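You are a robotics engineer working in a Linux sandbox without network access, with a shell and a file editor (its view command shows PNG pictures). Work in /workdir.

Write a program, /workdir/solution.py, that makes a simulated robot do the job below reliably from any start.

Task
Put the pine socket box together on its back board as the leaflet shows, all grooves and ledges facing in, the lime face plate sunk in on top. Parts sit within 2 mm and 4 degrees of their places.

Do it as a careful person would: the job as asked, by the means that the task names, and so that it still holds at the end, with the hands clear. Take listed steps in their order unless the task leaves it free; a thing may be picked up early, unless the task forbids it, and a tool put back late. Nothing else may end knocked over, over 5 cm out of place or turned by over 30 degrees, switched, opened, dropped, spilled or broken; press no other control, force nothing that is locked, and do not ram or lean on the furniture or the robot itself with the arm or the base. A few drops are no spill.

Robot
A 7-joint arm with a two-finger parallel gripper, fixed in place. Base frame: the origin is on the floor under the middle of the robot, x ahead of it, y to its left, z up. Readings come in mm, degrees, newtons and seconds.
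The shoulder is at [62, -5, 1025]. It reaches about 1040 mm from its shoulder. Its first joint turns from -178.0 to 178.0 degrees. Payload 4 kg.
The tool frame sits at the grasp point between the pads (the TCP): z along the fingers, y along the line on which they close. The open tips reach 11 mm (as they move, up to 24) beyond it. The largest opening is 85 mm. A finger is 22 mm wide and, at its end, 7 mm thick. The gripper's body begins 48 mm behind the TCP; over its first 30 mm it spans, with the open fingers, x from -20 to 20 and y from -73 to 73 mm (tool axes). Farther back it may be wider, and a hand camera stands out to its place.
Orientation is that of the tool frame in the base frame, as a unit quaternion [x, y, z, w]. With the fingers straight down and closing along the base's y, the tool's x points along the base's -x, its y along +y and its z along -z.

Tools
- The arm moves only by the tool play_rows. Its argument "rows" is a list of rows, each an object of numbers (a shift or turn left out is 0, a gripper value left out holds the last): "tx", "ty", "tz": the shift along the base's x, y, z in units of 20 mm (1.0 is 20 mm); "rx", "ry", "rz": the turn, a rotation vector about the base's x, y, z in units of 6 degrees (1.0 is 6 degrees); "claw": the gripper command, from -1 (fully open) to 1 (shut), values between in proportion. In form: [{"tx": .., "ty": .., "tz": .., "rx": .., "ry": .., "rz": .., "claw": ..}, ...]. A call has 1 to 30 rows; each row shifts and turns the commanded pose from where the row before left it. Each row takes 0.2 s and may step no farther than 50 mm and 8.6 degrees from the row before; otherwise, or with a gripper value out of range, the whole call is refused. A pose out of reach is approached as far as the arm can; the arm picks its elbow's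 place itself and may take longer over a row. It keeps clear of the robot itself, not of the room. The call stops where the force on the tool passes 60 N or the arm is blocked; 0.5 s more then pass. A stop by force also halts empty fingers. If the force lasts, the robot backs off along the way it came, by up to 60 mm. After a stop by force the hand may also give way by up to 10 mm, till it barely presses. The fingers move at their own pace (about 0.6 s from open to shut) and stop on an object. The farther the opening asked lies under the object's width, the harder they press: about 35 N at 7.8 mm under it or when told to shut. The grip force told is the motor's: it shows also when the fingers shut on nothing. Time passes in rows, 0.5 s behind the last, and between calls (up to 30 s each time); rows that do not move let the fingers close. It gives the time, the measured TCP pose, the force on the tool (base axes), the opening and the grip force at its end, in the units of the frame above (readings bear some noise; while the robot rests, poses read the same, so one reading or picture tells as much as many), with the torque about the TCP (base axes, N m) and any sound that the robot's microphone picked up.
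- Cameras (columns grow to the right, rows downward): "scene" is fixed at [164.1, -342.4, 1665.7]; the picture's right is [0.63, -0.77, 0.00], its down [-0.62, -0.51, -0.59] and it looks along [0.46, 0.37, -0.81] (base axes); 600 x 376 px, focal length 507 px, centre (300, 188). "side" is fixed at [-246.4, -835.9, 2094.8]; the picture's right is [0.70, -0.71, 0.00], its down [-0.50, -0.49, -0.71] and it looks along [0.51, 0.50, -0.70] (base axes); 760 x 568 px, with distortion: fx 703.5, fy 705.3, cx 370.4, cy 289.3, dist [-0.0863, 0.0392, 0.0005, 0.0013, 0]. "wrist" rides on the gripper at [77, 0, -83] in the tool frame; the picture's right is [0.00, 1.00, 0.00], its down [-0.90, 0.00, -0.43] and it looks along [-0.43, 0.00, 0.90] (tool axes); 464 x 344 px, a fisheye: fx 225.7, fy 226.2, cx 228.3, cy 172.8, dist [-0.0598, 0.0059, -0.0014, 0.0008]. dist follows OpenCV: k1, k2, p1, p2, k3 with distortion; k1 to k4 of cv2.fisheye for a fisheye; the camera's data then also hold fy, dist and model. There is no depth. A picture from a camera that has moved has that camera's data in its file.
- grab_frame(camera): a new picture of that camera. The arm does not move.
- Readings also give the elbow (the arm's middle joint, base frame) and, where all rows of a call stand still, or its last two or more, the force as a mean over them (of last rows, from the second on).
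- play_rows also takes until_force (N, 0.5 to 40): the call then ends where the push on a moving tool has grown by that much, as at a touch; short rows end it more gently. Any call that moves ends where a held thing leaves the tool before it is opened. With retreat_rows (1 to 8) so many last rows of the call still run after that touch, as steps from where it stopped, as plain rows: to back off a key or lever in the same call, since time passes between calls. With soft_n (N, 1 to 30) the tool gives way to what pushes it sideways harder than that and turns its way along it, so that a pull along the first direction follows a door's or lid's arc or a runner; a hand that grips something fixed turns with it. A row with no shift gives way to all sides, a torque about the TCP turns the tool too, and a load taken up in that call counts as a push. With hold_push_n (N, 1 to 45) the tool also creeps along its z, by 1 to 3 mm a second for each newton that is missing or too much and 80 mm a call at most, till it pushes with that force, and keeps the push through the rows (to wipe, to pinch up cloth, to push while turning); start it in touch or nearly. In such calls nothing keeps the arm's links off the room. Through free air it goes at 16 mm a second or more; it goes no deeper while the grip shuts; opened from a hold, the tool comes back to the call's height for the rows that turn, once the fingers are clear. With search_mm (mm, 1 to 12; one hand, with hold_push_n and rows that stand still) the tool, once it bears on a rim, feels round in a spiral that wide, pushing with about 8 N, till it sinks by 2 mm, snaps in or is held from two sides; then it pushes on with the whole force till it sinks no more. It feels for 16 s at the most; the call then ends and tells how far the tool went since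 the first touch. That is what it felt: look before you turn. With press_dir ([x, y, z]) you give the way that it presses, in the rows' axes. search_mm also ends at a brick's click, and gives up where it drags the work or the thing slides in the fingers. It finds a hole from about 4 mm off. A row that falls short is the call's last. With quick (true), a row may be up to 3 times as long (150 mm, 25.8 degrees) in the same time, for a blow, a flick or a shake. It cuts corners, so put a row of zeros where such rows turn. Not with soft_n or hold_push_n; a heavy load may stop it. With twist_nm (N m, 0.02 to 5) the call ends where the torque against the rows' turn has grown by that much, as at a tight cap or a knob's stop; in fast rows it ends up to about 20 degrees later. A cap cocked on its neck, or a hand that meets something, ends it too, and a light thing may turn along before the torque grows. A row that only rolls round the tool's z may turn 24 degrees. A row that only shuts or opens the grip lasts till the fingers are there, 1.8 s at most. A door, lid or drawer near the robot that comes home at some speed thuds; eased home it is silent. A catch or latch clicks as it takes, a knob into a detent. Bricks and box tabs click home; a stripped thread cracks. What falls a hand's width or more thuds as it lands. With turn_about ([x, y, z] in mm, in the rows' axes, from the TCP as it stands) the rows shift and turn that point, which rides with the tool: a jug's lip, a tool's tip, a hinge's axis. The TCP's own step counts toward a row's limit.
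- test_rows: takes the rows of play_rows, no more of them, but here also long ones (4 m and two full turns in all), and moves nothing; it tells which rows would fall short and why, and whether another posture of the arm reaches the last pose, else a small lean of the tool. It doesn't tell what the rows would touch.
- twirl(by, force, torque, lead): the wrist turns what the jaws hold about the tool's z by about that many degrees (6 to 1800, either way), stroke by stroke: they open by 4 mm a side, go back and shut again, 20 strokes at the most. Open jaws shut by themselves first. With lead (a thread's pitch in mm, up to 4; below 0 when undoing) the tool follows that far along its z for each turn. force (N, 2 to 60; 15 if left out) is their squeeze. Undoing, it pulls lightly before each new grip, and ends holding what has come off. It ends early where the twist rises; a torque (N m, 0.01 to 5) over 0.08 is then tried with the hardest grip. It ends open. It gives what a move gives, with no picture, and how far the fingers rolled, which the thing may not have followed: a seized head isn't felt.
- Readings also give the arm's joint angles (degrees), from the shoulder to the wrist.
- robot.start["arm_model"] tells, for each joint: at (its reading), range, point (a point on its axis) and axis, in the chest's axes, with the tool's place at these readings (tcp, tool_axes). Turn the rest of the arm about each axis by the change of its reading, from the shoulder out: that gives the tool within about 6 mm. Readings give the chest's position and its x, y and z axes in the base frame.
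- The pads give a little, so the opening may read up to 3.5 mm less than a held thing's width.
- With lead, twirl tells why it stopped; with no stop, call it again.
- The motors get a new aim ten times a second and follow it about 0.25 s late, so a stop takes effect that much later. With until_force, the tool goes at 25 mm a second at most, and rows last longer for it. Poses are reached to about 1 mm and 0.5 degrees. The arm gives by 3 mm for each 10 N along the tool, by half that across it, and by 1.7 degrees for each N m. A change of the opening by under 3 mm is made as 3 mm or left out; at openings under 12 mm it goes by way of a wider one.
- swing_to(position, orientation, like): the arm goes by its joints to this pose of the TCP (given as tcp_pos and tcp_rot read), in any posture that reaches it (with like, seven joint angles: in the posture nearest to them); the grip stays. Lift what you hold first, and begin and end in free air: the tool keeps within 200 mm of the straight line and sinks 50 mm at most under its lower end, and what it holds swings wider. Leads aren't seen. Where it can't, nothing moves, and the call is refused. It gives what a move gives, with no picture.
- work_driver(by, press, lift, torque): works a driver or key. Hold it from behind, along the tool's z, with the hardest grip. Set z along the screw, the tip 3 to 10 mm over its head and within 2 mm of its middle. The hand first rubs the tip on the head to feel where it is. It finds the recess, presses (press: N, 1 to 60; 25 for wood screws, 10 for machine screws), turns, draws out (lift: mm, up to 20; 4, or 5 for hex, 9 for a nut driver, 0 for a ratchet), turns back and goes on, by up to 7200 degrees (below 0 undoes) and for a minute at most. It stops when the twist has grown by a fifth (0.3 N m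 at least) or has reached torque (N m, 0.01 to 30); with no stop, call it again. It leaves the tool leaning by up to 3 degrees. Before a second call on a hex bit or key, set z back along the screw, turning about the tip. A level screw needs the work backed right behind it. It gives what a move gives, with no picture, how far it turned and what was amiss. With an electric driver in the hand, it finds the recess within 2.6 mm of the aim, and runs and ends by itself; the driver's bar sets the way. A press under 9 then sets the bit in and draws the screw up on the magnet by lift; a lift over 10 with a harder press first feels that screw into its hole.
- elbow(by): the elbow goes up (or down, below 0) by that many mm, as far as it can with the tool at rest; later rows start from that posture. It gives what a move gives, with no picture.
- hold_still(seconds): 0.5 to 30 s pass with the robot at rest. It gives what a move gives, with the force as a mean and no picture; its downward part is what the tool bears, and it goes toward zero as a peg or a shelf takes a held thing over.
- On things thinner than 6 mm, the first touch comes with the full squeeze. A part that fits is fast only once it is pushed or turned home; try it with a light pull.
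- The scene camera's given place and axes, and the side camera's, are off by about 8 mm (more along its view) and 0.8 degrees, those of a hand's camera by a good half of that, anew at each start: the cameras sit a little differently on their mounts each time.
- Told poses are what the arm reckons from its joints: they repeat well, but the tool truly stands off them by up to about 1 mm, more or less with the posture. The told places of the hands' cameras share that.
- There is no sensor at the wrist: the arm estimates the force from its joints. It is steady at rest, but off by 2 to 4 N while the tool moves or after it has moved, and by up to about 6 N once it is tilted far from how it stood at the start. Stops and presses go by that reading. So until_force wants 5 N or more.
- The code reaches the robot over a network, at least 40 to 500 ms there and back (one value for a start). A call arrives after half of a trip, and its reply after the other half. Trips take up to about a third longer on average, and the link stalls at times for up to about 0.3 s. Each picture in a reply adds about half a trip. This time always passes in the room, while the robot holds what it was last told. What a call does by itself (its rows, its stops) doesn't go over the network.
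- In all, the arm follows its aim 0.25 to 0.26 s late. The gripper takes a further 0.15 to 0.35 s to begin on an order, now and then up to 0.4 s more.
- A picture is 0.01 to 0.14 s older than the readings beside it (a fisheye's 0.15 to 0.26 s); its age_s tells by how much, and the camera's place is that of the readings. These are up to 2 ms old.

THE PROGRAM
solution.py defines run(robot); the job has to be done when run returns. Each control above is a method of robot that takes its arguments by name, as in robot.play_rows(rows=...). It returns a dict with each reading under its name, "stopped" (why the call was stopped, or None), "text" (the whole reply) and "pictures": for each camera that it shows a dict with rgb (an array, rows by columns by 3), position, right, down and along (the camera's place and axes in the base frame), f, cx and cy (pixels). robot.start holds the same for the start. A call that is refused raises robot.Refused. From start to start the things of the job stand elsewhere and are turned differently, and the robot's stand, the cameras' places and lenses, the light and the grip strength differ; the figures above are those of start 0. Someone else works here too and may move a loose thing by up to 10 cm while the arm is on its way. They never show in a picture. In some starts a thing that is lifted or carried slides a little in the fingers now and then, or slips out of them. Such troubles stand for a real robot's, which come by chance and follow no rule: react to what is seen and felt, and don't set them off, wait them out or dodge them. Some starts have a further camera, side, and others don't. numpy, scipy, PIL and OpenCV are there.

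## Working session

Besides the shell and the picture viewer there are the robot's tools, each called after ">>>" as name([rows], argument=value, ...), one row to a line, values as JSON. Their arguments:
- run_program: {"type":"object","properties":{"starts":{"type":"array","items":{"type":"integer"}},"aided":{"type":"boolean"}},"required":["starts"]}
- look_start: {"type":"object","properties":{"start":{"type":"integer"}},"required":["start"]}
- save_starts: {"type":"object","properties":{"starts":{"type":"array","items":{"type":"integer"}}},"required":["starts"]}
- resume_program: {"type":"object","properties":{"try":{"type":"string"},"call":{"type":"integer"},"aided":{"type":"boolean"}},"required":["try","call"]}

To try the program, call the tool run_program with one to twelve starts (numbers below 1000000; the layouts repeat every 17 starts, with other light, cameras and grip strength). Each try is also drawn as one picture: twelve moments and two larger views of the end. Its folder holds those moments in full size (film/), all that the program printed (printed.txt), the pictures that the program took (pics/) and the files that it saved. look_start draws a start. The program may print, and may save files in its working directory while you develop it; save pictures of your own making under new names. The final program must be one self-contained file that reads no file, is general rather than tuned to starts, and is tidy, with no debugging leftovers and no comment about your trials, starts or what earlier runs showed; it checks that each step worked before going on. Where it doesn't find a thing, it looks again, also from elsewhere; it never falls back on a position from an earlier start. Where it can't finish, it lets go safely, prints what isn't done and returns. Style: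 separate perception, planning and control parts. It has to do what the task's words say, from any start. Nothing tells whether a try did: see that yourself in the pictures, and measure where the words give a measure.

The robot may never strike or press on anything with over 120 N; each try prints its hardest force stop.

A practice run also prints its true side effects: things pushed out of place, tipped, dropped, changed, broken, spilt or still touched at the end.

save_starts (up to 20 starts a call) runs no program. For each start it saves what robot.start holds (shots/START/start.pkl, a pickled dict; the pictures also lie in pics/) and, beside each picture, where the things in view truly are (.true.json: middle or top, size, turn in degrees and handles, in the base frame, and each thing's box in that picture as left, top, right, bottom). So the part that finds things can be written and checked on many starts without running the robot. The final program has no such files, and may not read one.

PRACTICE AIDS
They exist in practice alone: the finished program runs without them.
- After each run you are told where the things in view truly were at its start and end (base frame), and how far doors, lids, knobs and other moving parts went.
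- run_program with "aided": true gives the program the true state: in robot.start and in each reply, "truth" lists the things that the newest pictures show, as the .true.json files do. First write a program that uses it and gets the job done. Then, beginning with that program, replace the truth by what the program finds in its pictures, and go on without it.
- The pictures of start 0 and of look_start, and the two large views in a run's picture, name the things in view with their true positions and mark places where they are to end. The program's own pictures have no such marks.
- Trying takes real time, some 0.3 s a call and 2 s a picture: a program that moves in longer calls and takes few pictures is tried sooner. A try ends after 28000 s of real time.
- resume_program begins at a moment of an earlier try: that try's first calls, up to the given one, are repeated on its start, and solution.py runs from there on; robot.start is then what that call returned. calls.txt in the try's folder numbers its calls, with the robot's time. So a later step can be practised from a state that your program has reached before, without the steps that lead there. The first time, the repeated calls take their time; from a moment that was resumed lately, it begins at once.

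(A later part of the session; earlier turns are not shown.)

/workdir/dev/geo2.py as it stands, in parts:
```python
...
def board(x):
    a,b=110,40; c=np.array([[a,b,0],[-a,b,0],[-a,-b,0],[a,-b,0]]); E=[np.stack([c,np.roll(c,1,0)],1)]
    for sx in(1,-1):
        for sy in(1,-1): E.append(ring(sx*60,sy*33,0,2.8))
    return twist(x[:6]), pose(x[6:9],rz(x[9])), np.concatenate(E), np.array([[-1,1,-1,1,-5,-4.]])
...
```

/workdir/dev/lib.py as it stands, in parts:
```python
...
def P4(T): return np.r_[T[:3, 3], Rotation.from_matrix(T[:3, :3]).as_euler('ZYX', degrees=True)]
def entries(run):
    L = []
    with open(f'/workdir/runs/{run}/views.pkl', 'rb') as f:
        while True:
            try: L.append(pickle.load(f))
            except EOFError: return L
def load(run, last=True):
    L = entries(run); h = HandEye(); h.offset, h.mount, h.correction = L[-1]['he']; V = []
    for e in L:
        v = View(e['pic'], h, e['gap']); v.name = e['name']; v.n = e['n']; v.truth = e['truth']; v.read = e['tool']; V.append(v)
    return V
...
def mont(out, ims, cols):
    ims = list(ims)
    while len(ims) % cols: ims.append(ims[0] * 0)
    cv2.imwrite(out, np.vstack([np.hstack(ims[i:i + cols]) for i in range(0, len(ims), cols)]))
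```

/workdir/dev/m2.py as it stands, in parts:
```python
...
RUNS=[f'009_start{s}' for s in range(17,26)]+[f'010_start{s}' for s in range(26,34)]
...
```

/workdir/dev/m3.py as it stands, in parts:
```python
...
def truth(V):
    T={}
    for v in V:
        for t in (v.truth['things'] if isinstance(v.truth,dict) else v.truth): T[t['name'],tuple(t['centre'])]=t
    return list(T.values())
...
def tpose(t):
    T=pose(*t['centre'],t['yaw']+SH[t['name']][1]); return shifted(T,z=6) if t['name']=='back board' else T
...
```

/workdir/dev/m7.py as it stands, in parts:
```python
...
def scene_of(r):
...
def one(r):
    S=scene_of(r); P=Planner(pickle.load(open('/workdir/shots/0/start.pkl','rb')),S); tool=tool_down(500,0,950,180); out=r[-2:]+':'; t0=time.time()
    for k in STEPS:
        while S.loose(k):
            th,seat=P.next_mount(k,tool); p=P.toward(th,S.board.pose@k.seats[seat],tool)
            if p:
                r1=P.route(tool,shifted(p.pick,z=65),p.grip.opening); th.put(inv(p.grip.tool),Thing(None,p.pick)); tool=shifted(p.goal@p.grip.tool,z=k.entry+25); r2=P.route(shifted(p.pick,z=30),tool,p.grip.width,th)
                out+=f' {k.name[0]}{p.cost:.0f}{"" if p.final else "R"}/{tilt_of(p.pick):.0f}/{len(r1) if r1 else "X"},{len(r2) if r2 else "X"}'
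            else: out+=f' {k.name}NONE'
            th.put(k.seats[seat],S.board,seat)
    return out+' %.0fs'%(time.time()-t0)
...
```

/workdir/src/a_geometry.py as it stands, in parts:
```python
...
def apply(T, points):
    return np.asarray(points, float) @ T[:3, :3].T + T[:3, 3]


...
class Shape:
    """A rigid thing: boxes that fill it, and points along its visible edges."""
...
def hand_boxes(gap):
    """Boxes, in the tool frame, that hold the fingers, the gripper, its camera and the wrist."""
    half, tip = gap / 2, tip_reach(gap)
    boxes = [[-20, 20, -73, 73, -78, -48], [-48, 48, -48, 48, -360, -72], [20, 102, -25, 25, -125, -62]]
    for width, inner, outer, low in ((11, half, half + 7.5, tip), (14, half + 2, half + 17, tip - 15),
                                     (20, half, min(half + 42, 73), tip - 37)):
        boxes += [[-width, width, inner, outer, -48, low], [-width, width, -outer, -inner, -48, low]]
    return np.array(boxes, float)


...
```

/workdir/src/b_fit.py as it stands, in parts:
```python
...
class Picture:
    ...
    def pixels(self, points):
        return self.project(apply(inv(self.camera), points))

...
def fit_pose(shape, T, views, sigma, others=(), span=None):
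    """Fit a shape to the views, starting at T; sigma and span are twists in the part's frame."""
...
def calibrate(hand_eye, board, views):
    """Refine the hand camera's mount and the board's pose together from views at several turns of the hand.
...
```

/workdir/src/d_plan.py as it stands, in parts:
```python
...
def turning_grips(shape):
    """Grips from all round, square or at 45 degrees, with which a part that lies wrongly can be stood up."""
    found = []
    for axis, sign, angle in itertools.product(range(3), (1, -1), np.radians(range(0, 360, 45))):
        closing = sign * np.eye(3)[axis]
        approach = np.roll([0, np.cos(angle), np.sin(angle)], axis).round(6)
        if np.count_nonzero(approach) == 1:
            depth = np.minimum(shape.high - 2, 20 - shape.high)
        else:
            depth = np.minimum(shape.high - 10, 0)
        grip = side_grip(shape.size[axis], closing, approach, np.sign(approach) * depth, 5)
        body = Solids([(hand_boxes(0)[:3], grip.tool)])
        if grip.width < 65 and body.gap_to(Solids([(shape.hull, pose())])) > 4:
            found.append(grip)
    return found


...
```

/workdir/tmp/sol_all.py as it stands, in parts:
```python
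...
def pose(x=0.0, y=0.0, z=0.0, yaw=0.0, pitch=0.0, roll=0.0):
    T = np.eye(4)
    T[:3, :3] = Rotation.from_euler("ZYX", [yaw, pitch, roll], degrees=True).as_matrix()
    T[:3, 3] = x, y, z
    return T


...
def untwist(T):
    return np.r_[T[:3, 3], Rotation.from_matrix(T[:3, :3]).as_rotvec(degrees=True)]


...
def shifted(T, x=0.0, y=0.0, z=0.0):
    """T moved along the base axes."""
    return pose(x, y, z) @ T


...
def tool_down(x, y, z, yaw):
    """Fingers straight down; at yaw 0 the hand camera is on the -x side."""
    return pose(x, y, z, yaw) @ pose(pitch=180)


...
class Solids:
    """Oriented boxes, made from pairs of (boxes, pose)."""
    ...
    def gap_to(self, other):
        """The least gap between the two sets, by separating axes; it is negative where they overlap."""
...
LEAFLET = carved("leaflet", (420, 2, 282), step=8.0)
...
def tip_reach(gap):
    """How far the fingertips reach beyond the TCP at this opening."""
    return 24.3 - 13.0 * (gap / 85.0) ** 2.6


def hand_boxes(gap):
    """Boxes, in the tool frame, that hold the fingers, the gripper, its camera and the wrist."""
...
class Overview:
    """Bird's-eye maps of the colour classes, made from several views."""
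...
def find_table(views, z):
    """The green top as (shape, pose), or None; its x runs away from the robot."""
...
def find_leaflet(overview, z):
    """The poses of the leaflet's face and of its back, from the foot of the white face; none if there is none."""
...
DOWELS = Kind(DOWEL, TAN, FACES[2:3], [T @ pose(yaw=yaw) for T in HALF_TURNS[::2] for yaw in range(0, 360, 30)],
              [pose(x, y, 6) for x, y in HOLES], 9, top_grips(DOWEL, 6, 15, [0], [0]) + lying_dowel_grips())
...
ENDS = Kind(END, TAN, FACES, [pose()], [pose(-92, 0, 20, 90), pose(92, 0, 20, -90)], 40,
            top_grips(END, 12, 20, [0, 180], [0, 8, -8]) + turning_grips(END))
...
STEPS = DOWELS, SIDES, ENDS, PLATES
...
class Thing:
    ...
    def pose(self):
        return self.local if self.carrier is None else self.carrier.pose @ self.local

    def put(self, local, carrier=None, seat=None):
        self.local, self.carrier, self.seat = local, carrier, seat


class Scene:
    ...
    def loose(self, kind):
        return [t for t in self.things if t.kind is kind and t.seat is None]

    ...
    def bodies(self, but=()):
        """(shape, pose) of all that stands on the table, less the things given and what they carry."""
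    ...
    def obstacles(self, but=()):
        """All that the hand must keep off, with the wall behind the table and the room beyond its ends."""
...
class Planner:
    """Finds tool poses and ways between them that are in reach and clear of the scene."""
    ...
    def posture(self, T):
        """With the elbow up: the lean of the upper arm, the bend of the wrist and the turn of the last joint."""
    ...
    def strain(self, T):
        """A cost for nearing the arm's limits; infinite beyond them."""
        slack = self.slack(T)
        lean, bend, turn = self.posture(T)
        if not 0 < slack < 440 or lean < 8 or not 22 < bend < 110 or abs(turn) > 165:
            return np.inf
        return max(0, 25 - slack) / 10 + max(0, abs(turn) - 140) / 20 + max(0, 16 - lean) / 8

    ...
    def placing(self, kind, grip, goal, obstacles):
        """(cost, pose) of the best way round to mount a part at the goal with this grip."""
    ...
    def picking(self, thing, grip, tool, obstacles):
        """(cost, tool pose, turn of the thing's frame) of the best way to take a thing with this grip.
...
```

View /workdir/start0/pics/000_scene.png

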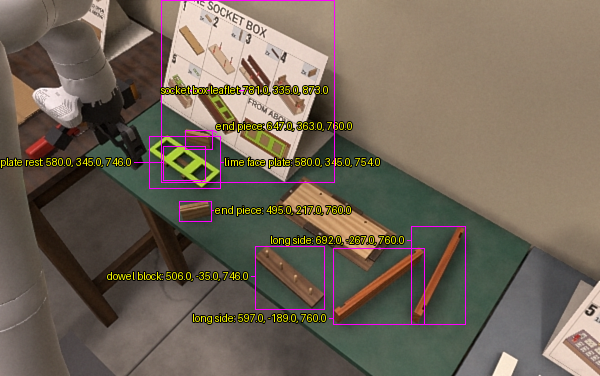

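```bash
cd /workdir/dev && cat > m10.py <<'EOF'
from m7 import *
for r in ['010_start29','010_start32']:
    S=scene_of(r); P=Planner(pickle.load(open('/workdir/shots/0/start.pkl','rb')),S); tool=tool_down(500,0,950,180)
    print(r,'board',P4(S.board.pose), 'leaf',[P4(T) for T in S.leaflet])
    for t in S.things:
        if t.kind is not DOWELS: print('  ',t.kind.name,P4(t.pose))
    for k in STEPS[:2]:
        for i,th in enumerate(S.loose(k)): th.put(k.seats[i],S.board,i)
    for th in S.loose(ENDS):
        ob=S.obstacles(but=[th])
        pk=np.array([P.picking(th,g,tool,ob)[0] for g in ENDS.grips])
        print('pick',pk.round(1))
    for s in ENDS.seats:
        print('place',np.array([P.placing(ENDS,g,S.board.pose@s,ob)[0] for g in ENDS.grips]).round(1))
EOF
python3 m10.py; python3 -c "
import pickle
d=pickle.load(open('/workdir/shots/0/start.pkl','rb')); print({k:v for k,v in d.items() if k not in('pictures','text')})"
```

```text
010_start29 board [ 670. -125.  755.  -90.    0.    0.] leaf [array([706.68, 235.51, 872.5 , -98.  ,   0.  , -20.  ]), array([802.19, 222.09, 872.5 , -98.  ,   0.  ,  20.  ])]
   long side [ 621. -290.  760. -176.    0.    0.]
   end piece [ 552. -199.  760.   82.    0.    0.]
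   long side [ 641. -386.  760.  -32.    0.    0.]
   end piece [566.  98. 760.  40.   0.   0.]
   face plate [564. 277. 754. -86.   0.   0.]
   dowel block [510. -66. 746. -73.   0.   0.]
pick [0.5 0.5 0.5 0.5 0.5 0.6 0.6 0.5 0.5 0.5 0.5 0.5 0.6 0.6 0.5 0.5 0.5 0.5 0.5 0.6 0.6 0.5 0.5 0.5 0.5 0.5 0.5 0.5 0.5 0.5 0.5 0.5 0.5 0.5 0.5 0.5 0.5 0.5 0.5 0.5 0.5 0.5 inf inf inf inf inf 0.7 inf
 inf inf inf inf inf inf inf 0.3 inf inf inf inf 0.6 0.5 2.6 inf inf inf inf inf 0.5 0.5 2.6 inf inf inf inf inf inf inf inf inf inf inf inf inf inf inf inf inf inf]
pick [ 1.2  1.4  0.8  1.6  6.6  1.7  6.6  1.2  1.4  0.8  1.6  6.6  1.7  6.6  1.2  1.5  0.9  1.6  6.6  3.7  6.6  0.4  0.4  1.3  6.4  7.4  6.4 13.5  0.4  0.4  6.4  6.4 11.2  6.4  inf  0.4  0.4  0.4  6.4
  6.4  6.4 11.2  inf  inf  inf  inf  inf  1.1  0.6  inf  inf  inf  inf  inf  inf  1.   0.4  inf  inf  inf  inf 12.   1.2 18.6  inf  inf  inf  inf  inf  7.2  0.4  inf  inf  inf  inf  inf  inf  inf
  inf  inf  inf  inf  inf  inf  inf  inf  inf  inf  inf  inf]
place [inf inf inf inf inf inf inf inf inf inf inf inf inf inf inf inf inf inf inf inf inf inf inf inf inf inf inf inf inf inf inf inf inf inf inf inf inf inf inf inf inf inf inf inf inf inf inf inf inf
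 inf inf inf inf inf inf inf inf inf inf inf inf inf inf inf inf inf inf inf inf inf inf inf inf inf inf inf inf inf inf inf inf inf inf inf inf inf inf inf inf inf]
place [1.2 1.1 1.8 1.  inf inf inf 2.3 1.7 4.4 1.7 inf 2.  inf 2.2 2.9 1.8 4.6 inf inf inf 2.2 2.7 2.2 inf 2.  inf inf 3.3 2.8 4.  inf 5.6 inf inf 3.2 5.2 2.7 inf 2.5 inf 2.4 inf inf inf inf inf inf inf
 inf inf inf inf inf inf inf inf inf inf inf inf inf 1.2 inf inf inf inf inf inf inf 2.2 inf inf inf inf inf inf inf inf inf inf inf inf inf inf inf inf inf inf inf]
010_start32 board [ 620. -125.  755.  -90.    0.    0.] leaf [array([663.34, 234.26, 872.5 , -94.  ,   0.  , -20.  ]), array([759.55, 227.53, 872.5 , -94.  ,   0.  ,  20.  ])]
   long side [ 669. -329.  760.   -5.    0.    0.]
   end piece [502.  79. 760. -98.   0.   0.]
   long side [ 517. -409.  760.  -20.    0.    0.]
   end piece [ 463.  170.  760. -149.    0.    0.]
   face plate [545. 270. 754. -92.   0.   0.]
   dowel block [ 497. -183.  746.  -74.    0.    0.]
pick [0.5 0.5 0.5 0.5 0.5 0.5 0.5 0.5 0.5 0.5 0.5 0.5 0.5 0.5 0.5 0.5 0.5 0.5 0.5 0.5 0.5 0.5 0.5 0.5 0.5 0.5 0.6 0.6 0.5 0.5 0.5 0.5 0.5 0.6 0.6 0.5 0.5 0.5 0.5 0.5 0.6 0.6 inf inf inf inf inf inf 0.3
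 inf inf inf inf inf inf inf 1.8 inf inf inf inf inf 0.5 1.2 inf inf inf inf inf 1.1 0.5 0.6 inf inf inf inf inf inf inf inf inf inf inf inf inf inf inf inf inf inf]
pick [ 0.4  6.4  0.4 12.1  0.4 12.   0.4  0.4  6.4  0.4 12.4  0.4 12.5  0.4  0.4  6.4  0.4 11.7  0.4 11.5  0.4  7.5  7.7  7.  13.4 12.3 13.6 12.2  7.4  7.7  7.  13.7 12.  14.1 11.7  7.5  7.8  7.  13.1
 12.7 13.1 12.8  inf  inf  inf  inf  inf  inf  0.4  1.1  inf  inf  inf  inf  inf  2.5  0.6  1.1  inf  inf  inf  inf  0.4  inf  inf  inf  inf  inf  inf  inf  7.5  inf  inf  inf  inf  inf  inf  inf
  inf  inf  inf  inf  inf  inf  inf  inf  inf  inf  inf  inf]
place [inf inf inf inf inf inf inf inf inf inf inf inf inf inf inf inf inf inf inf inf inf inf inf inf inf inf inf inf inf inf inf inf inf inf inf inf inf inf inf inf inf inf inf inf inf inf inf inf inf
 inf inf inf inf inf inf inf inf inf inf inf inf inf inf inf inf inf inf inf inf inf inf inf inf inf inf inf inf inf inf inf inf inf inf inf inf inf inf inf inf inf]
place [1.2 1.1 1.3 1.  1.4 inf inf 2.3 1.7 3.1 1.7 5.6 inf inf 2.2 2.9 1.8 4.6 1.9 inf inf 2.1 2.2 2.  2.2 1.8 inf inf 3.2 2.8 3.9 2.8 5.4 inf inf 3.1 3.9 2.5 6.2 2.3 inf inf inf inf inf inf inf inf inf
 inf inf inf inf inf inf inf inf inf inf inf inf inf 1.2 inf inf inf inf inf inf inf 2.1 inf inf inf inf inf inf inf inf inf inf inf inf inf inf inf inf inf inf inf]
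{'stopped': None, 'time_s': 0.0, 'tcp_pos': [414.0, 267.9, 995.6], 'tcp_rot': [0.0, 1.0, 0.0, 0.0], 'wrist_force': [0.0, 0.0, 0.0], 'torque': [0.0, 0.0, 0.0], 'finger_gap': 85.2, 'grasp_force': 0.1, 'joint angles': [22.3, 22.6, -21.1, 89.4, 8.5, 69.6, 135.2], 'elbow': [210.2, 55.1, 1414.1], 'chest position': [0.1, 0.0, 1024.7], 'chest axes': [[1.0, 0.0004, 0.0], [-0.0004, 1.0, 0.0], [0.0, 0.0, 1.0]], 'arm_model': {'at': [22.28, 22.62, -21.07, 89.4, 8.48, 69.56, 135.19], 'range': [[-175.0, 175.0], [-126.0, 126.0], [-175.0, 175.0], [2.0, 145.0], [-175.0, 175.0], [-117.0, 117.0], [-175.0, 175.0]], 'point': [[60.0, 0.0, -128.4], [62.0, -5.0, 0.0], [139.3, 19.8, 194.2], [210.0, 55.2, 389.3], [344.2, 197.6, 317.4], [414.5, 267.7, 280.4], [414.4, 267.8, 112.9]], 'axis': [[0.0, 0.0, 1.0], [-0.3791, 0.9253, 0.0], [-0.3558, -0.1458, -0.9231], [-0.6609, 0.7376, 0.1383], [-0.6644, -0.6607, 0.3492], [-0.7051, 0.7091, 0.0001], [0.0001, 0.0, 1.0]], 'slides': [False, False, False, False, False, False, False], 'tcp': [414.3, 267.8, -29.1], 'tool_axes': [[-1.0, -0.0004, 0.0001], [-0.0004, 1.0, 0.0], [-0.0001, 0.0, -1.0]]}}
```

```bash
cd /workdir/dev && cat > m10.py <<'EOF'
from m7 import *
for r in ['010_start29','010_start32']:
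    S=scene_of(r); P=Planner(pickle.load(open('/workdir/shots/0/start.pkl','rb')),S); tool=tool_down(500,0,950,180)
    print([t for t in truth(load(r)) if 'leaflet' in t['name']])
    for k in STEPS[:2]:
        for i,th in enumerate(S.loose(k)): th.put(k.seats[i],S.board,i)
    th=S.loose(ENDS)[0]
    for depth in (20,14):
      for yaw in (0,180):
        for off in (0,8,-8,12,-12):
          for pitch in (0,16,-16,25,-25,33,-33):
            g=tool_down(0,0,20-depth/2,yaw)@pose(off,pitch=pitch)@pose(z=depth/2-tip_reach(12))
            T=S.board.pose@ENDS.seats[0]@g
            if T[0,2]<0: continue
            H=[Solids([(hand_boxes(26),shifted(T,z=z))]) for z in (0,35,70)]
            lf=min(h.gap_to(Solids([(LEAFLET.boxes,L) for L in S.leaflet])) for h in H)
            ot=min(h.gap_to(Solids([(s.hull,L) for s,L in S.bodies([th]) if s is not LEAFLET])) for h in H)
            if lf>2 and ot>-1: print(depth,yaw,off,pitch,'leaf %.1f other %.1f'%(lf,ot),P.posture(T).round(),P.strain(T))
EOF
python3 m10.py; cd ..; python3 - <<'EOF'
import cv2
im=cv2.imread('start0/pics/000_scene.png'); a=cv2.resize(im[40:200,10:190],None,fx=4,fy=4,interpolation=cv2.INTER_CUBIC); cv2.imwrite('tmp/a.png',a)
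EOF
```

```text
[{'name': 'socket box leaflet', 'centre': [753.0, 229.0, 873.0], 'size': [420.0, 193.0, 265.0], 'yaw': -98.0, 'tilt': 0, 'foot_top_z': [740.0, 1005.0]}]
20 0 0 -25 leaf 5.6 other 5.3 [  43.   12. -168.] inf
20 0 0 -33 leaf 6.3 other 2.2 [ 43.   5. -23.] inf
20 0 8 -16 leaf 4.1 other 0.5 [  45.   28. -175.] inf
20 0 -8 -33 leaf 5.2 other 3.1 [ 43.   4. -29.] inf
20 0 -12 -33 leaf 2.6 other -0.4 [ 44.   4. -33.] inf
20 180 0 25 leaf 5.6 other 5.3 [43. 12. 12.] inf
20 180 0 33 leaf 6.3 other 2.2 [ 43.   5. 157.] inf
20 180 8 33 leaf 5.2 other 3.1 [ 43.   4. 151.] inf
20 180 -8 16 leaf 4.1 other 0.5 [45. 28.  5.] 0.0
20 180 12 33 leaf 2.6 other -0.4 [ 44.   4. 147.] inf
14 0 0 -25 leaf 6.0 other 6.6 [  42.   12. -168.] inf
14 0 0 -33 leaf 6.5 other 4.0 [ 42.   5. -26.] inf
14 0 8 -16 leaf 6.2 other 1.4 [  44.   28. -175.] inf
14 0 8 -25 leaf 6.9 other -0.6 [  42.   11. -168.] inf
14 0 -8 -33 leaf 5.8 other 5.2 [ 43.   4. -34.] inf
14 0 -12 -33 leaf 4.8 other 1.2 [ 43.   3. -39.] inf
14 180 0 25 leaf 6.0 other 6.6 [42. 12. 12.] inf
14 180 0 33 leaf 6.5 other 4.0 [ 42.   5. 154.] inf
14 180 8 33 leaf 5.8 other 5.2 [ 43.   4. 146.] inf
14 180 -8 16 leaf 6.2 other 1.4 [44. 28.  5.] 0.0
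14 180 -8 25 leaf 6.9 other -0.6 [42. 11. 12.] inf
14 180 12 33 leaf 4.8 other 1.2 [ 43.   3. 141.] inf
[{'name': 'socket box leaflet', 'centre': [710.0, 231.0, 873.0], 'size': [420.0, 193.0, 265.0], 'yaw': -94.0, 'tilt': 0, 'foot_top_z': [740.0, 1005.0]}]
20 0 0 -16 leaf 4.0 other 8.2 [  41.   23. -173.] inf
20 0 0 -25 leaf 4.3 other 5.3 [  39.    6. -156.] inf
20 0 0 -33 leaf 6.0 other 2.2 [40. 12. -9.] inf
20 0 8 0 leaf 3.9 other 4.0 [  48.   50. -177.] inf
20 0 8 -16 leaf 4.5 other 0.5 [  40.   22. -173.] inf
20 0 -8 -16 leaf 3.4 other 4.8 [  42.   24. -174.] inf
20 0 -8 -25 leaf 3.9 other 4.0 [  40.    6. -159.] inf
20 0 -8 -33 leaf 4.1 other 3.1 [ 40.  10. -10.] inf
20 0 12 0 leaf 4.2 other 0.0 [  47.   50. -177.] inf
20 0 -12 -16 leaf 3.2 other 0.8 [  42.   24. -174.] inf
20 0 -12 -25 leaf 3.5 other 0.0 [  40.    7. -161.] inf
20 0 -12 -33 leaf 4.0 other -0.4 [ 40.  10. -11.] inf
20 180 0 16 leaf 4.0 other 8.2 [41. 23.  7.] 0.0
20 180 0 25 leaf 4.3 other 5.3 [39.  6. 24.] inf
20 180 0 33 leaf 6.0 other 2.2 [ 40.  12. 171.] inf
20 180 8 16 leaf 3.4 other 4.8 [42. 24.  6.] 0.0
20 180 8 25 leaf 3.9 other 4.0 [40.  6. 21.] inf
20 180 8 33 leaf 4.1 other 3.1 [ 40.  10. 170.] inf
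20 180 -8 16 leaf 4.5 other 0.5 [40. 22.  7.] inf
20 180 12 16 leaf 3.2 other 0.8 [42. 24.  6.] 0.0
20 180 12 25 leaf 3.5 other 0.0 [40.  7. 19.] inf
20 180 12 33 leaf 4.0 other -0.4 [ 40.  10. 169.] inf
14 0 0 -16 leaf 4.0 other 9.1 [  40.   23. -174.] inf
14 0 0 -25 leaf 4.5 other 6.6 [  38.    6. -158.] inf
14 0 0 -33 leaf 9.4 other 4.0 [ 39.  11. -10.] inf
14 0 8 0 leaf 3.9 other 4.0 [  47.   51. -177.] inf
14 0 8 -16 leaf 6.4 other 1.4 [  40.   22. -173.] inf
14 0 8 -25 leaf 12.1 other -0.6 [  38.    5. -155.] inf
14 0 -8 -16 leaf 3.5 other 5.6 [  41.   24. -174.] inf
14 0 -8 -25 leaf 3.9 other 5.3 [  39.    7. -161.] inf
14 0 -8 -33 leaf 4.2 other 5.2 [ 39.  10. -11.] inf
14 0 12 0 leaf 4.2 other 1.5 [  47.   51. -177.] inf
14 0 -12 -16 leaf 3.2 other 1.6 [  41.   25. -174.] inf
14 0 -12 -25 leaf 3.8 other 1.3 [  39.    8. -162.] inf
14 0 -12 -33 leaf 3.9 other 1.2 [ 40.   9. -12.] inf
14 180 0 16 leaf 4.0 other 9.1 [40. 23.  6.] 0.0
14 180 0 25 leaf 4.5 other 6.6 [38.  6. 22.] inf
14 180 0 33 leaf 9.4 other 4.0 [ 39.  11. 170.] inf
14 180 8 16 leaf 3.5 other 5.6 [41. 24.  6.] 0.0
14 180 8 25 leaf 3.9 other 5.3 [39.  7. 19.] inf
14 180 8 33 leaf 4.2 other 5.2 [ 39.  10. 169.] inf
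14 180 -8 16 leaf 6.4 other 1.4 [40. 22.  7.] 0.0
14 180 -8 25 leaf 12.1 other -0.6 [38.  5. 25.] inf
14 180 12 16 leaf 3.2 other 1.6 [41. 25.  6.] 0.0
14 180 12 25 leaf 3.8 other 1.3 [39.  8. 18.] inf
14 180 12 33 leaf 3.9 other 1.2 [ 40.   9. 168.] inf
```

View /workdir/tmp/a.png

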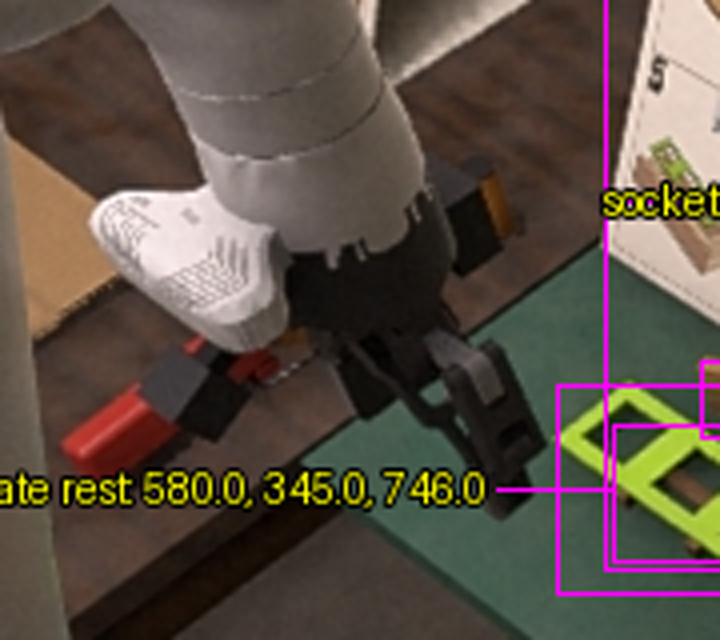

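```bash
cd /workdir && python3 - <<'EOF'
p='src/a_geometry.py'; s=open(p).read()
s=s.replace('''    half, tip = gap / 2, tip_reach(gap)
    boxes = [[-20, 20, -73, 73, -78, -48], [-48, 48, -48, 48, -360, -72], [20, 102, -25, 25, -125, -62]]
    for width, inner, outer, low in ((11, half, half + 7.5, tip), (14, half + 2, half + 17, tip - 15),
                                     (20, half, min(half + 42, 73), tip - 37)):
''','''    half, tip, links = gap / 2, tip_reach(gap), 64 + 0.11 * gap
    boxes = [[-20, 20, -48, 48, -78, -48], [-14, 14, -links, links, -95, -48], [-48, 48, -48, 48, -360, -72],
             [20, 102, -25, 25, -125, -62]]
    for width, inner, outer, low in ((11, half, half + 7.5, tip), (14, half + 2, half + 17, tip - 15),
                                     (20, half, min(half + 42, links), tip - 37)):
''')
open(p,'w').write(s)
p='src/d_plan.py'; s=open(p).read()
s=s.replace("hand_boxes(0)[:3]","hand_boxes(0)[:4]")
open(p,'w').write(s)
EOF
cd dev; cat m5.py; cat > m11.py <<'EOF'
from m3 import *
from multiprocessing import Pool
def one(r):
    V=load(r); h=V[0].hand_eye; h.pairs=[(v.read,v.told) for v in V]; TT=truth(V)
    b=[tpose(t) for t in TT if t['name']=='back board'][0]
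    f=calibrate(h,b,V[10:])
    tb=find_table(V,740); cs=apply(tb[1],tb[0].corners)[:,:2]
    L=find_leaflet(Overview(V,cs.min(0)-30,cs.max(0)+30),740)
    lt=[t for t in TT if 'leaflet' in t['name']][0]; foot=pose(*lt['centre'][:2],740,lt['yaw'])@pose(y=-95); half=pose(z=141); face=foot@pose(roll=-20)@half
    g=fit_pose(LEAFLET,L[0],V,(5,5,1,.5,.5,2),span=(8,8,0,0,0,2))
    return f"{r} {f.support:.2f} {P4(inv(face)@L[0])} {P4(inv(face)@g.pose)} {g.support:.2f}/{g.count}"
if __name__=='__main__':
  with Pool(2) as p:
    for o in p.imap(one,RUNS): print(o)
EOF
python3 m11.py; python3 m7.py
```

```text
from m3 import *
import time
from types import SimpleNamespace as NS
from multiprocessing import Pool
cv2.setNumThreads(1)
def one(r):
    V=load(r); TT=truth(V); t0=time.time(); b=[tpose(t) for t in TT if t['name']=='back board'][0]; out=[]
    h=V[0].hand_eye; h.pairs=[(v.read,v.told) for v in V[:10]]; h.solve()
    z=table_height(V[:5]); tb,T=find_table(V[:5],z); c=apply(T,tb.corners); lo,hi=c.min(0)[:2]-30,c.max(0)[:2]+30
    o=Overview(V[:5],lo,hi); B=find_board(o,z); out.append(f'{r} z{z} board {P4(inv(b)@B)[:4].round()}')
    h.pairs=[(v.read,v.told) for v in V]; g=calibrate(h,B,V[10:]); g=calibrate(h,g.pose,V[10:]); z=g.pose[2,3]-15
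    tb,T=find_table(V[:5]+V[10:],z); c=apply(T,tb.corners); out[-1]+=f' table {(c.min(0)[:2]-b[:2,3]).round()} {(c.max(0)[:2]-b[:2,3]).round()}'
    L=find_leaflet(o,z); lt=[t for t in TT if 'leaflet' in t['name']]
    if lt: out[-1]+=f" leaf {P4(inv(pose(*lt[0]['centre'],lt[0]['yaw']))@L[0]).round(1)}"
    others=[(LEAFLET,l) for l in L]+[(JIG,g.pose@pose(z=-9)),(BOARD,g.pose)]
    for name,col,dz,n in(('dowel block',TAN,6,1),('lime face plate',LIME,14,1),('long side',RED,20,2),('end piece',TAN,20,2)):
        line='   '+name[:5]; k=NS(shape=SH[name][0],colour=col,handed=n==2)
        F=find_things(k,pose(z=z+dz),V[:5]+V[10:],(lo,hi),others,n)
        for s,T in F[:n+1]:
            t=min((t for t in TT if t['name']==name),key=lambda t:norm((tpose(t)-T)[:2,3])); line+=f' ({s:.2f} d{norm((tpose(t)-T)[:2,3]):.0f}{"F" if n==2 and abs(wrap(yaw_of(T)-yaw_of(tpose(t))))>90 else ""})'
        others+=[(k.shape,T) for s,T in F[:n]]
        out.append(line)
    return out[0]+' %.0fs\n'%(time.time()-t0)+''.join(out[1:])
with Pool(2) as p:
    for o in p.imap(one,RUNS): print(o)
009_start17 0.92 [-1.05 -0.33 -0.12 -0.    0.    0.  ] [-2.86  2.32  0.55 -0.23 -0.62 -1.33] 0.62/918
009_start18 0.93 [ 1.   -1.88 -0.68 -0.    0.    0.  ] [-2.54 -1.74  0.33  0.2   0.13  0.68] 0.50/1180
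009_start19 0.95 [ 1.  0.  0. -0.  0.  0.] [-1.16  1.91  1.26 -0.25 -0.19 -0.61] 0.68/762
009_start20 0.94 [-2.42  0.56  0.21 -0.    0.   -0.  ] [-2.66  4.46  1.15 -0.52 -0.3  -1.25] 0.66/818
009_start21 0.89 [-4.03 -3.31 -1.21  0.94 -0.34 -0.  ] [-1.97 -4.48  1.01  0.42 -0.29 -0.45] 0.63/902
009_start22 0.95 [ 4.96  0.18  0.07 -0.    0.    0.  ] [-3.16  4.52  1.6  -0.81 -0.29 -1.37] 0.67/790
009_start23 0.95 [-2.76  2.86  1.04 -0.94  0.34 -0.  ] [ 1.76  1.97  4.54 -0.53  0.03 -1.02] 0.72/1002
009_start24 0.95 [-5.68 -0.24 -0.09  0.    0.    0.  ] [-0.75  0.25  1.35  0.1   0.35 -0.02] 0.64/1136
009_start25 0.95 [ 3.  0.  0. -0.  0.  0.] [ 2.6  -0.39  2.45  0.34  0.46 -0.23] 0.65/1299
010_start26 0.95 [-4.49  1.96  0.71 -0.    0.    0.  ] [ 0.83  7.21  2.3   0.95  0.55 -3.02] 0.75/924
010_start27 0.94 [-4.8   1.01  0.37 -0.94  0.34 -0.  ] [ 1.47  0.56  2.19 -0.53  0.15 -0.63] 0.64/732
010_start28 0.93 [ 4.38 -1.79 -0.65  0.    0.    0.  ] [ 6.08 -1.23  2.7   0.49  0.87 -0.09] 0.50/1341
010_start29 0.95 [ 2.33 -0.57 -0.21 -0.    0.    0.  ] [ 2.57  2.19  2.33  0.85  0.58 -1.35] 0.65/1304
010_start30 0.95 [ 1.2   2.65  0.96  0.94 -0.34 -0.  ] [-0.86  4.69 -0.65  0.22 -0.24 -0.5 ] 0.68/957
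010_start31 0.94 [ 1.  0.  0. -0.  0.  0.] [ 0.25  5.61  1.12 -0.06  0.16 -1.54] 0.67/989
010_start32 0.94 [ 5.7  -0.79 -0.29 -0.    0.   -0.  ] [ 3.16 -0.04  1.48 -0.14  0.9  -0.36] 0.59/1329
010_start33 0.94 [-1.3  -0.17 -0.06 -0.    0.    0.  ] [-2.89  0.23  0.7  -0.22 -0.25  0.07] 0.66/922
17: d0/0/8,18 d0/0/10,32 d0/0/11,26 d0/0/8,17 l1/0/11,13 l2/0/13,38 e2/0/21,22 e10/19/19,31 f2/0/20,33 7s
18: d0/0/11,18 d0/0/10,32 d0/0/9,27 d0/0/7,17 l1/0/12,16 l2/0/18,20 e2/0/10,18 e2/0/24,23 f2/0/21,34 3s
19: d1/0/11,17 d1/0/11,31 d0/0/10,25 d0/0/7,16 l1/0/13,17 l3/8/14,22 e2/0/13,36 e10R/45/20,33 f2/0/20,28 5s
20: d0/0/14,19 d0/0/9,31 d0/0/9,22 d0/0/6,16 l1/0/13,16 l1/0/25,31 e2/0/8,18 e4/0/8,26 f2/0/25,32 2s
21: d0/0/12,20 d0/0/9,32 d0/0/8,25 d0/0/6,17 l1/0/12,17 l2/8/14,20 e2/8/15,21 e2/0/14,15 f2/0/25,31 2s
22: d1/0/11,20 d1/0/9,30 d0/0/10,24 d0/0/7,18 l2/0/15,34 l2/0/35,23 e2/0/17,32 e2/0/10,11 f2/0/18,29 2s
23: d2/8/11,18 d1/0/11,31 d0/0/10,25 d0/0/7,16 l2/0/17,35 l3/8/16,15 e2/0/18,33 e3/8/20,21 f3/8/22,29 3s
24: d0/0/11,23 d0/0/10,32 d0/0/10,31 d0/0/6,18 l1/0/16,21 l2/0/12,19 e3/0/29,20 e6/16/20,27 f2/0/19,32 2s
25: d0/0/9,19 d0/0/10,33 d0/0/9,26 d0/0/6,18 l1/0/12,16 l2/8/13,22 e2/8/12,21 e6/16/13,16 f2/0/22,34 3s
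26: d2/0/11,20 d0/0/12,34 d0/0/9,25 d0/0/8,19 l2/8/12,14 l3/8/11,21 e2/0/14,24 e2/0/24,20 f2/0/20,33 3s
27: d0/0/13,20 d2/0/9,29 d0/0/10,24 d0/0/8,18 l1/0/14,21 l15/18/8,10 e2/0/14,37 e2/0/13,21 f2/0/19,31 6s
28: d0/0/10,18 d0/0/10,34 d0/0/9,25 d0/0/6,19 l1/0/12,18 l2/0/15,19 e2/8/10,21 e4/8/14,18 f2/0/23,34 2s
29: d0/0/10,20 d0/0/12,31 d0/0/10,25 d0/0/8,16 l1/0/11,15 l2/8/11,20 e2/0/18,23 e9/16/15,21 f2/0/26,36 7s
30: d2/0/10,20 d0/0/10,30 d0/0/11,23 d0/0/8,19 l3/8/16,22 l4/25/15,18 e2/0/17,21 e5/0/13,26 f2/0/25,32 4s
31: d0/0/9,19 d0/0/9,31 d0/0/10,26 d0/0/7,16 l1/0/13,17 l2/8/39,42 e2/0/10,19 e2/0/18,30 f2/0/20,28 3s
32: d0/0/12,15 d0/0/9,31 d0/0/10,23 d0/0/7,16 l1/0/15,20 l2/8/14,19 e2/0/9,22 end pieceNONE f3/0/33,37 10s
33: d0/0/9,18 d0/0/10,36 d0/0/11,24 d0/0/8,21 l1/0/11,14 l1/0/12,36 e3/8/25,18 e3/0/18,24 f2/0/17,30 2s
```

```bash
cd /workdir && python3 - <<'EOF'
p='src/a_geometry.py'; s=open(p).read()
s=s.replace('''                                     (20, half, min(half + 42, links), tip - 37)):
''','''                                     (20, half, half + 17, tip - 37), (14, half, min(half + 34, links), tip - 42),
                                     (14, half, min(half + 45, links), tip - 56)):
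''')
open(p,'w').write(s)
EOF
cd dev; cat > m12.py <<'EOF'
from lib import *
V=load('013_start35'); ims=[]
for want in (85,38,24,6):
    v=min(V,key=lambda v:abs(v.gap-want)+0.001*abs(v.n-30)); im=cv2.resize(np.clip(v.rgb[:,:,::-1]*1.8,0,255).astype(np.uint8),None,fx=2,fy=2,interpolation=cv2.INTER_CUBIC)
    for k,b in enumerate(hand_boxes(v.gap)[4:]):
        sh=Shape('b',[b],None,None); c=sh.corners
        for i in range(8):
            for j in range(i):
                if (c[i]!=c[j]).sum()==1:
                    P=apply(v.tool,np.linspace(c[i],c[j],12)); u=v.pixels(P)*2
                    cv2.polylines(im,[u.astype(np.int32)],False,[(0,255,255),(255,255,0),(255,0,255),(0,0,255),(0,255,0)][k//2],1)
    ims.append(im[250:])
mont('../tmp/a.png',ims,2)
EOF
python3 m12.py
```

```text
(no output)
```

View /workdir/tmp/a.png

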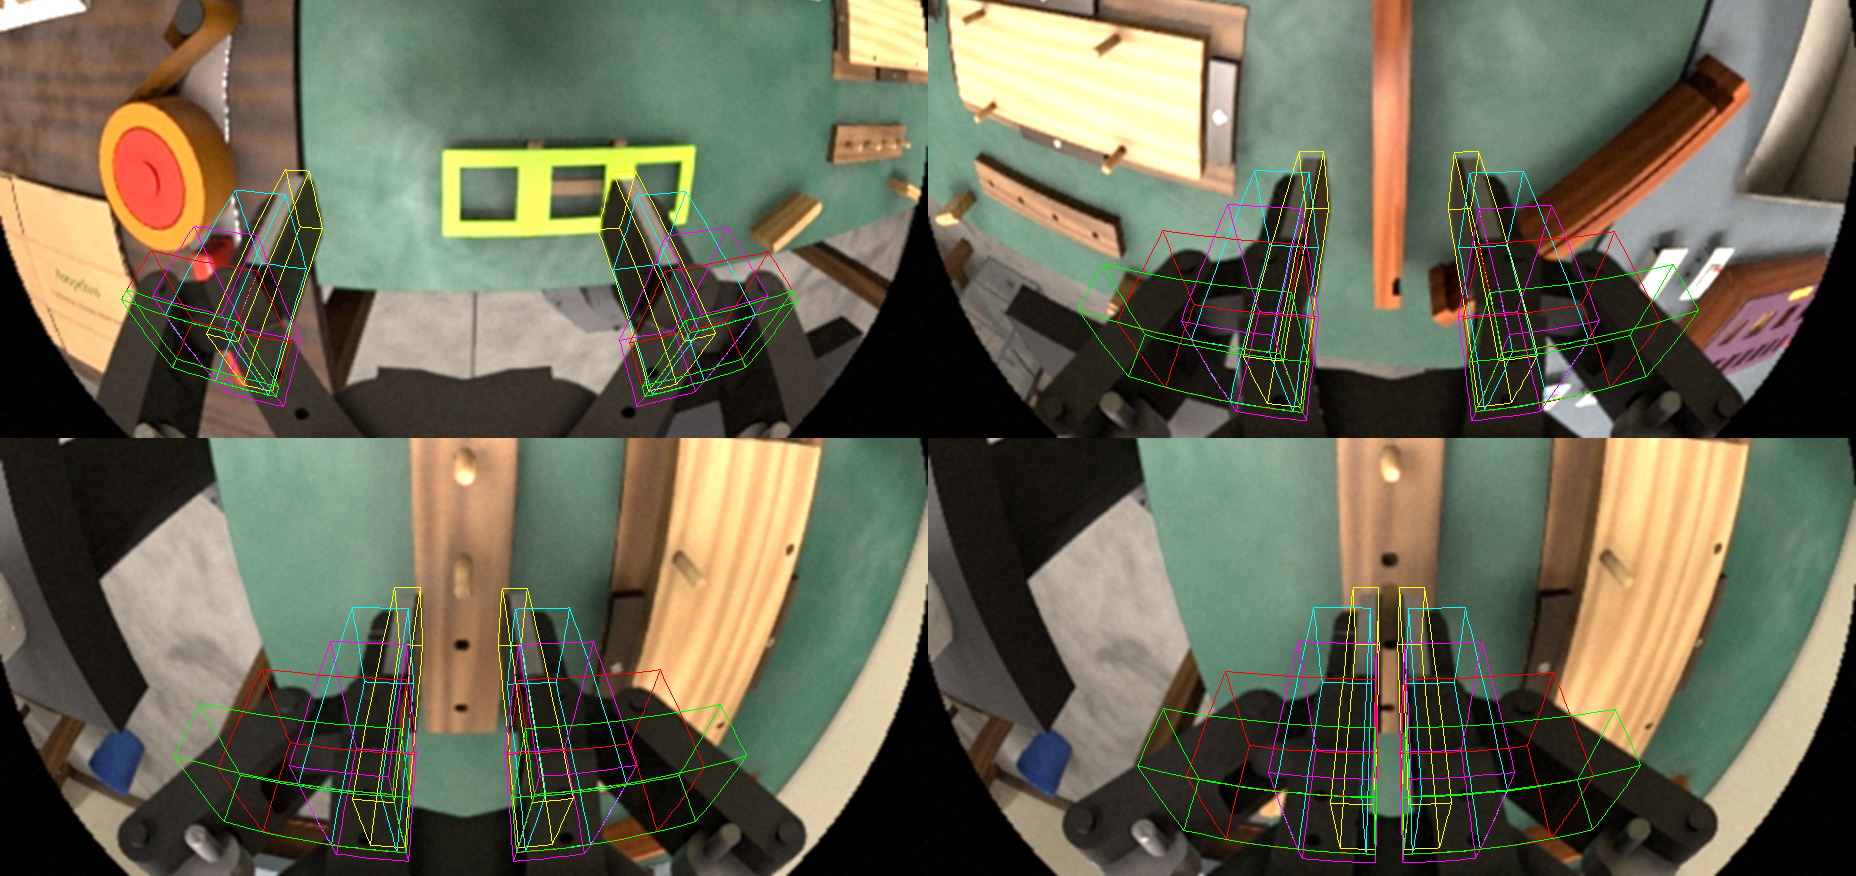

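```bash
cd /workdir && grep -h "search_mm" runs/01[0-4]*/log.txt | cut -c1-420 | awk '!s[substr($0,index($0,"gap="),60)]++' | head -8; grep -h "until_force" runs/013_start35/log.txt | cut -c1-330 | head -3; cd dev; python3 m7.py | cut -c1-3,44-; cat > m8.py <<'EOF'
from lib import *
import sys
V=load(sys.argv[1]); E=entries(sys.argv[1]); h=V[0].hand_eye; h.correction=np.eye(4); h.pairs=[(v.read,v.told) for v in V[:11]]
b=E[5]['board']
for _ in range(2):
    f=calibrate(h,b,V[5:11]); b=f.pose; print(P4(b),f.support,untwist(h.correction))
print([t for t in V[7].truth if t['name']=='back board'])
EOF
python3 m8.py 013_start37
```

```text
    #438 t=861 2 {'hold_push_n': 10, 'search_mm': 4} p=[663.3 -53.5 814.4] F=[ 5.9 -3.6  6.6] gap=21.2  ['the tool went since the first touch: [-9.0, 1.9, -2.8]']
    #148 t=285 2 {'hold_push_n': 10, 'search_mm': 4} p=[605.6  39.6 782.9] F=[-0.9 -1.6  1.6] gap=6.1 stopped in row 2: it sank and bears again, or is held from two sides; the commanded pose is now the measured o ['the tool went since the first touch: [1.6, 2.3, -9.0]']
    #114 t=214 2 {'hold_push_n': 10, 'search_mm': 4} p=[ 634.2 -136.8  783.4] F=[ 0.4 -0.2  2.5] gap=5.9 stopped in row 2: it sank and bears again, or is held from two sides; the commanded pose is now the measured o ['the tool went since the first touch: [-4.0, -1.6, -9.0]']
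    #58 t=145 5 {'until_force': 8} p=[447.7 -42.8 785.4] F=[ 0.  -0.5 -0.3] gap=24.5  
    #78 t=173 11 {'until_force': 6} p=[536.8  35.7 783.4] F=[-0.8 -0.6  0.7] gap=6.1 stopped in row 10: the force on the tool changed by as much as was asked; the commanded pose now lies on the r 
    #92 t=194 5 {'until_force': 8} p=[449.4  -2.  784.8] F=[-0.4 -1.4 -0.8] gap=24.1  
17:17 l1/0/11,13 l2/0/13,38 e2/0/13,25 e8/10/23,30 f2/0/19,33 4s
18:17 l1/0/12,16 l2/0/18,20 e2/0/10,18 e2/0/24,23 f2/0/21,34 3s
19:,16 l1/0/13,17 l3/8/14,22 e2/0/13,36 e8/10/23,34 f2/0/19,28 4s
20:6 l1/0/13,16 l1/0/25,31 e2/0/10,24 e3/16/14,17 f2/0/20,32 3s
21:7 l1/0/12,17 l2/8/14,20 e2/8/15,21 e2/0/14,15 f2/0/25,31 2s
22:18 l2/0/15,34 l2/0/35,23 e2/0/17,32 e2/0/10,11 f2/0/18,29 3s
23:,16 l2/0/17,35 l3/8/16,15 e2/0/18,33 e3/8/20,21 f3/8/22,29 4s
24:,18 l1/0/16,21 l2/0/12,19 e2/0/31,25 e3/16/12,17 f2/0/19,32 3s
25:8 l1/0/12,16 l2/8/13,22 e2/8/12,21 e3/16/13,16 f2/0/22,34 4s
26:19 l2/8/12,14 l3/8/11,21 e2/0/14,24 e2/0/24,20 f2/0/20,33 3s
27:18 l1/0/14,21 l15/18/8,10 e2/0/14,37 e2/0/13,21 f2/0/19,31 7s
28:19 l1/0/12,18 l2/0/15,19 e2/8/10,21 e5/0/15,21 f2/0/27,34 3s
29:,16 l1/0/11,15 l2/8/11,20 e2/0/8,17 end pieceNONE f2/0/25,36 14s
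30:,19 l3/8/16,22 l4/25/15,18 e2/0/17,21 e4/0/13,26 f2/0/24,32 5s
31:6 l1/0/13,17 l2/8/39,42 e2/0/10,19 e2/0/18,30 f2/0/20,28 4s
32:16 l1/0/15,20 l2/8/14,19 e2/0/13,28 e4/16/17,17 f3/0/35,37 3s
33:21 l1/0/11,14 l1/0/12,36 e2/0/8,26 e2/0/11,13 f2/0/20,30 3s
[620.05 124.87 753.34  89.94   0.03  -0.  ] 0.9454878445462737 [ 7.35 -7.48  2.33 -0.13 -0.21 -0.48]
[620.05 124.88 753.33  89.94   0.04  -0.01] 0.9457581567323408 [ 7.35 -7.48  2.34 -0.13 -0.21 -0.48]
[{'name': 'back board', 'centre': [620.0, 125.0, 749.0], 'size': [220.0, 80.0, 12.0], 'yaw': -90.0, 'tilt': 0, 'foot_top_z': [743.0, 755.0]}]
```

```bash
cd /workdir/dev && cat > m10.py <<'EOF'
from m7 import *
for r in ['010_start29']:
    S=scene_of(r); P=Planner(pickle.load(open('/workdir/shots/0/start.pkl','rb')),S); tool=tool_down(500,0,950,180)
    for k in STEPS[:2]:
        for i,th in enumerate(S.loose(k)): th.put(k.seats[i],S.board,i)
    th=S.loose(ENDS)[0]
    for depth in (20,14):
      for yaw in (180,):
        for off in (0,-8,-12):
          for pitch in (0,8,16,20):
            g=tool_down(0,0,20-depth/2,yaw)@pose(off,pitch=pitch)@pose(z=depth/2-tip_reach(12))
            T=S.board.pose@ENDS.seats[0]@g
            H=[Solids([(hand_boxes(26),shifted(T,z=z))]) for z in (0,35,70)]
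            lf=[min(Solids([(hand_boxes(26)[k:k+1],shifted(T,z=z))]).gap_to(Solids([(LEAFLET.boxes,L) for L in S.leaflet])) for z in (0,35,70)) for k in (0,1,2,3,10,11,12,13)]
            ot=min(h.gap_to(Solids([(s.hull,L) for s,L in S.bodies([th]) if s is not LEAFLET])) for h in H)
            print(depth,yaw,off,pitch,'leaf',np.round(lf,1),'other %.1f'%(ot),P.posture(T).round(),P.strain(T))
EOF
python3 m10.py
```

```text
20 180 0 0 leaf [10.7 -7.2  6.8 22.  71.9 12.5 71.9  1.9] other 12.0 [54. 59.  3.] 0.0
20 180 0 8 leaf [11.9 -5.8  8.6 23.8 72.7 13.2 72.8  2.6] other 10.4 [49. 44.  4.] 0.0
20 180 0 16 leaf [13.2  1.4 10.4 25.5 73.2 13.8 73.8  3.9] other 8.2 [46. 29.  5.] 0.0
20 180 0 20 leaf [13.8  5.4 11.3 26.5 73.6 14.2 74.3  4.2] other 7.0 [44. 21.  7.] inf
20 180 -8 0 leaf [11.8 -6.   7.9 23.2 73.  13.6 73.   2.7] other 4.0 [53. 58.  3.] 0.0
20 180 -8 8 leaf [13.   0.5  9.6 24.9 73.7 14.3 74.   3.9] other 2.4 [48. 43.  4.] 0.0
20 180 -8 16 leaf [14.3  8.9 11.5 26.6 74.4 14.9 74.9  4.6] other 0.5 [45. 28.  5.] 0.0
20 180 -8 20 leaf [14.9 13.  12.4 27.6 74.7 15.3 75.4  5.1] other -0.5 [44. 20.  7.] inf
20 180 -12 0 leaf [12.4 -4.4  8.5 23.7 73.6 14.2 73.6  3.3] other 0.0 [53. 57.  3.] 0.0
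20 180 -12 8 leaf [13.6  4.3 10.2 25.6 74.2 14.8 74.5  4.3] other -1.5 [48. 42.  4.] 0.0
20 180 -12 16 leaf [14.9 12.7 12.  27.2 74.9 15.5 75.5  5.1] other -3.3 [44. 27.  6.] 0.0
20 180 -12 20 leaf [15.5 16.7 13.  28.2 75.3 15.8 75.9  6.7] other -4.3 [43. 20.  7.] inf
14 180 0 0 leaf [10.7 -7.2  6.8 22.  71.9 12.5 71.9  1.6] other 12.0 [54. 60.  3.] 0.0
14 180 0 8 leaf [12.  -4.6  8.6 24.1 72.7 13.2 72.9  2.6] other 10.8 [49. 45.  4.] 0.0
14 180 0 16 leaf [13.3  4.2 10.5 25.6 73.4 13.9 73.9  3.8] other 9.1 [45. 29.  5.] 0.0
14 180 0 20 leaf [14.   8.4 11.4 26.7 73.7 14.3 74.4  4.1] other 8.0 [44. 22.  7.] inf
14 180 -8 0 leaf [11.8 -6.   7.9 23.2 73.  13.6 73.   2.7] other 4.0 [53. 58.  3.] 0.0
14 180 -8 8 leaf [13.1  3.   9.7 24.8 73.7 14.3 74.   3.8] other 2.9 [48. 43.  4.] 0.0
14 180 -8 16 leaf [14.4 11.7 11.6 26.8 74.5 15.1 75.   4.7] other 1.4 [44. 28.  5.] 0.0
14 180 -8 20 leaf [15.1 15.9 12.6 27.8 74.8 15.4 75.5  5.9] other 0.5 [43. 21.  7.] inf
14 180 -12 0 leaf [12.4 -2.4  8.5 23.7 73.6 14.2 73.6  3.4] other 1.5 [52. 58.  3.] 0.0
14 180 -12 8 leaf [13.6  6.7 10.3 25.7 74.3 14.9 74.6  4.3] other -0.5 [47. 43.  4.] 0.0
14 180 -12 16 leaf [15.  15.5 12.1 27.3 75.  15.6 75.6  6.3] other -2.5 [44. 28.  6.] 0.0
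14 180 -12 20 leaf [15.6 19.7 13.1 28.3 75.4 16.  76.1  9.6] other -3.2 [42. 20.  7.] inf
```

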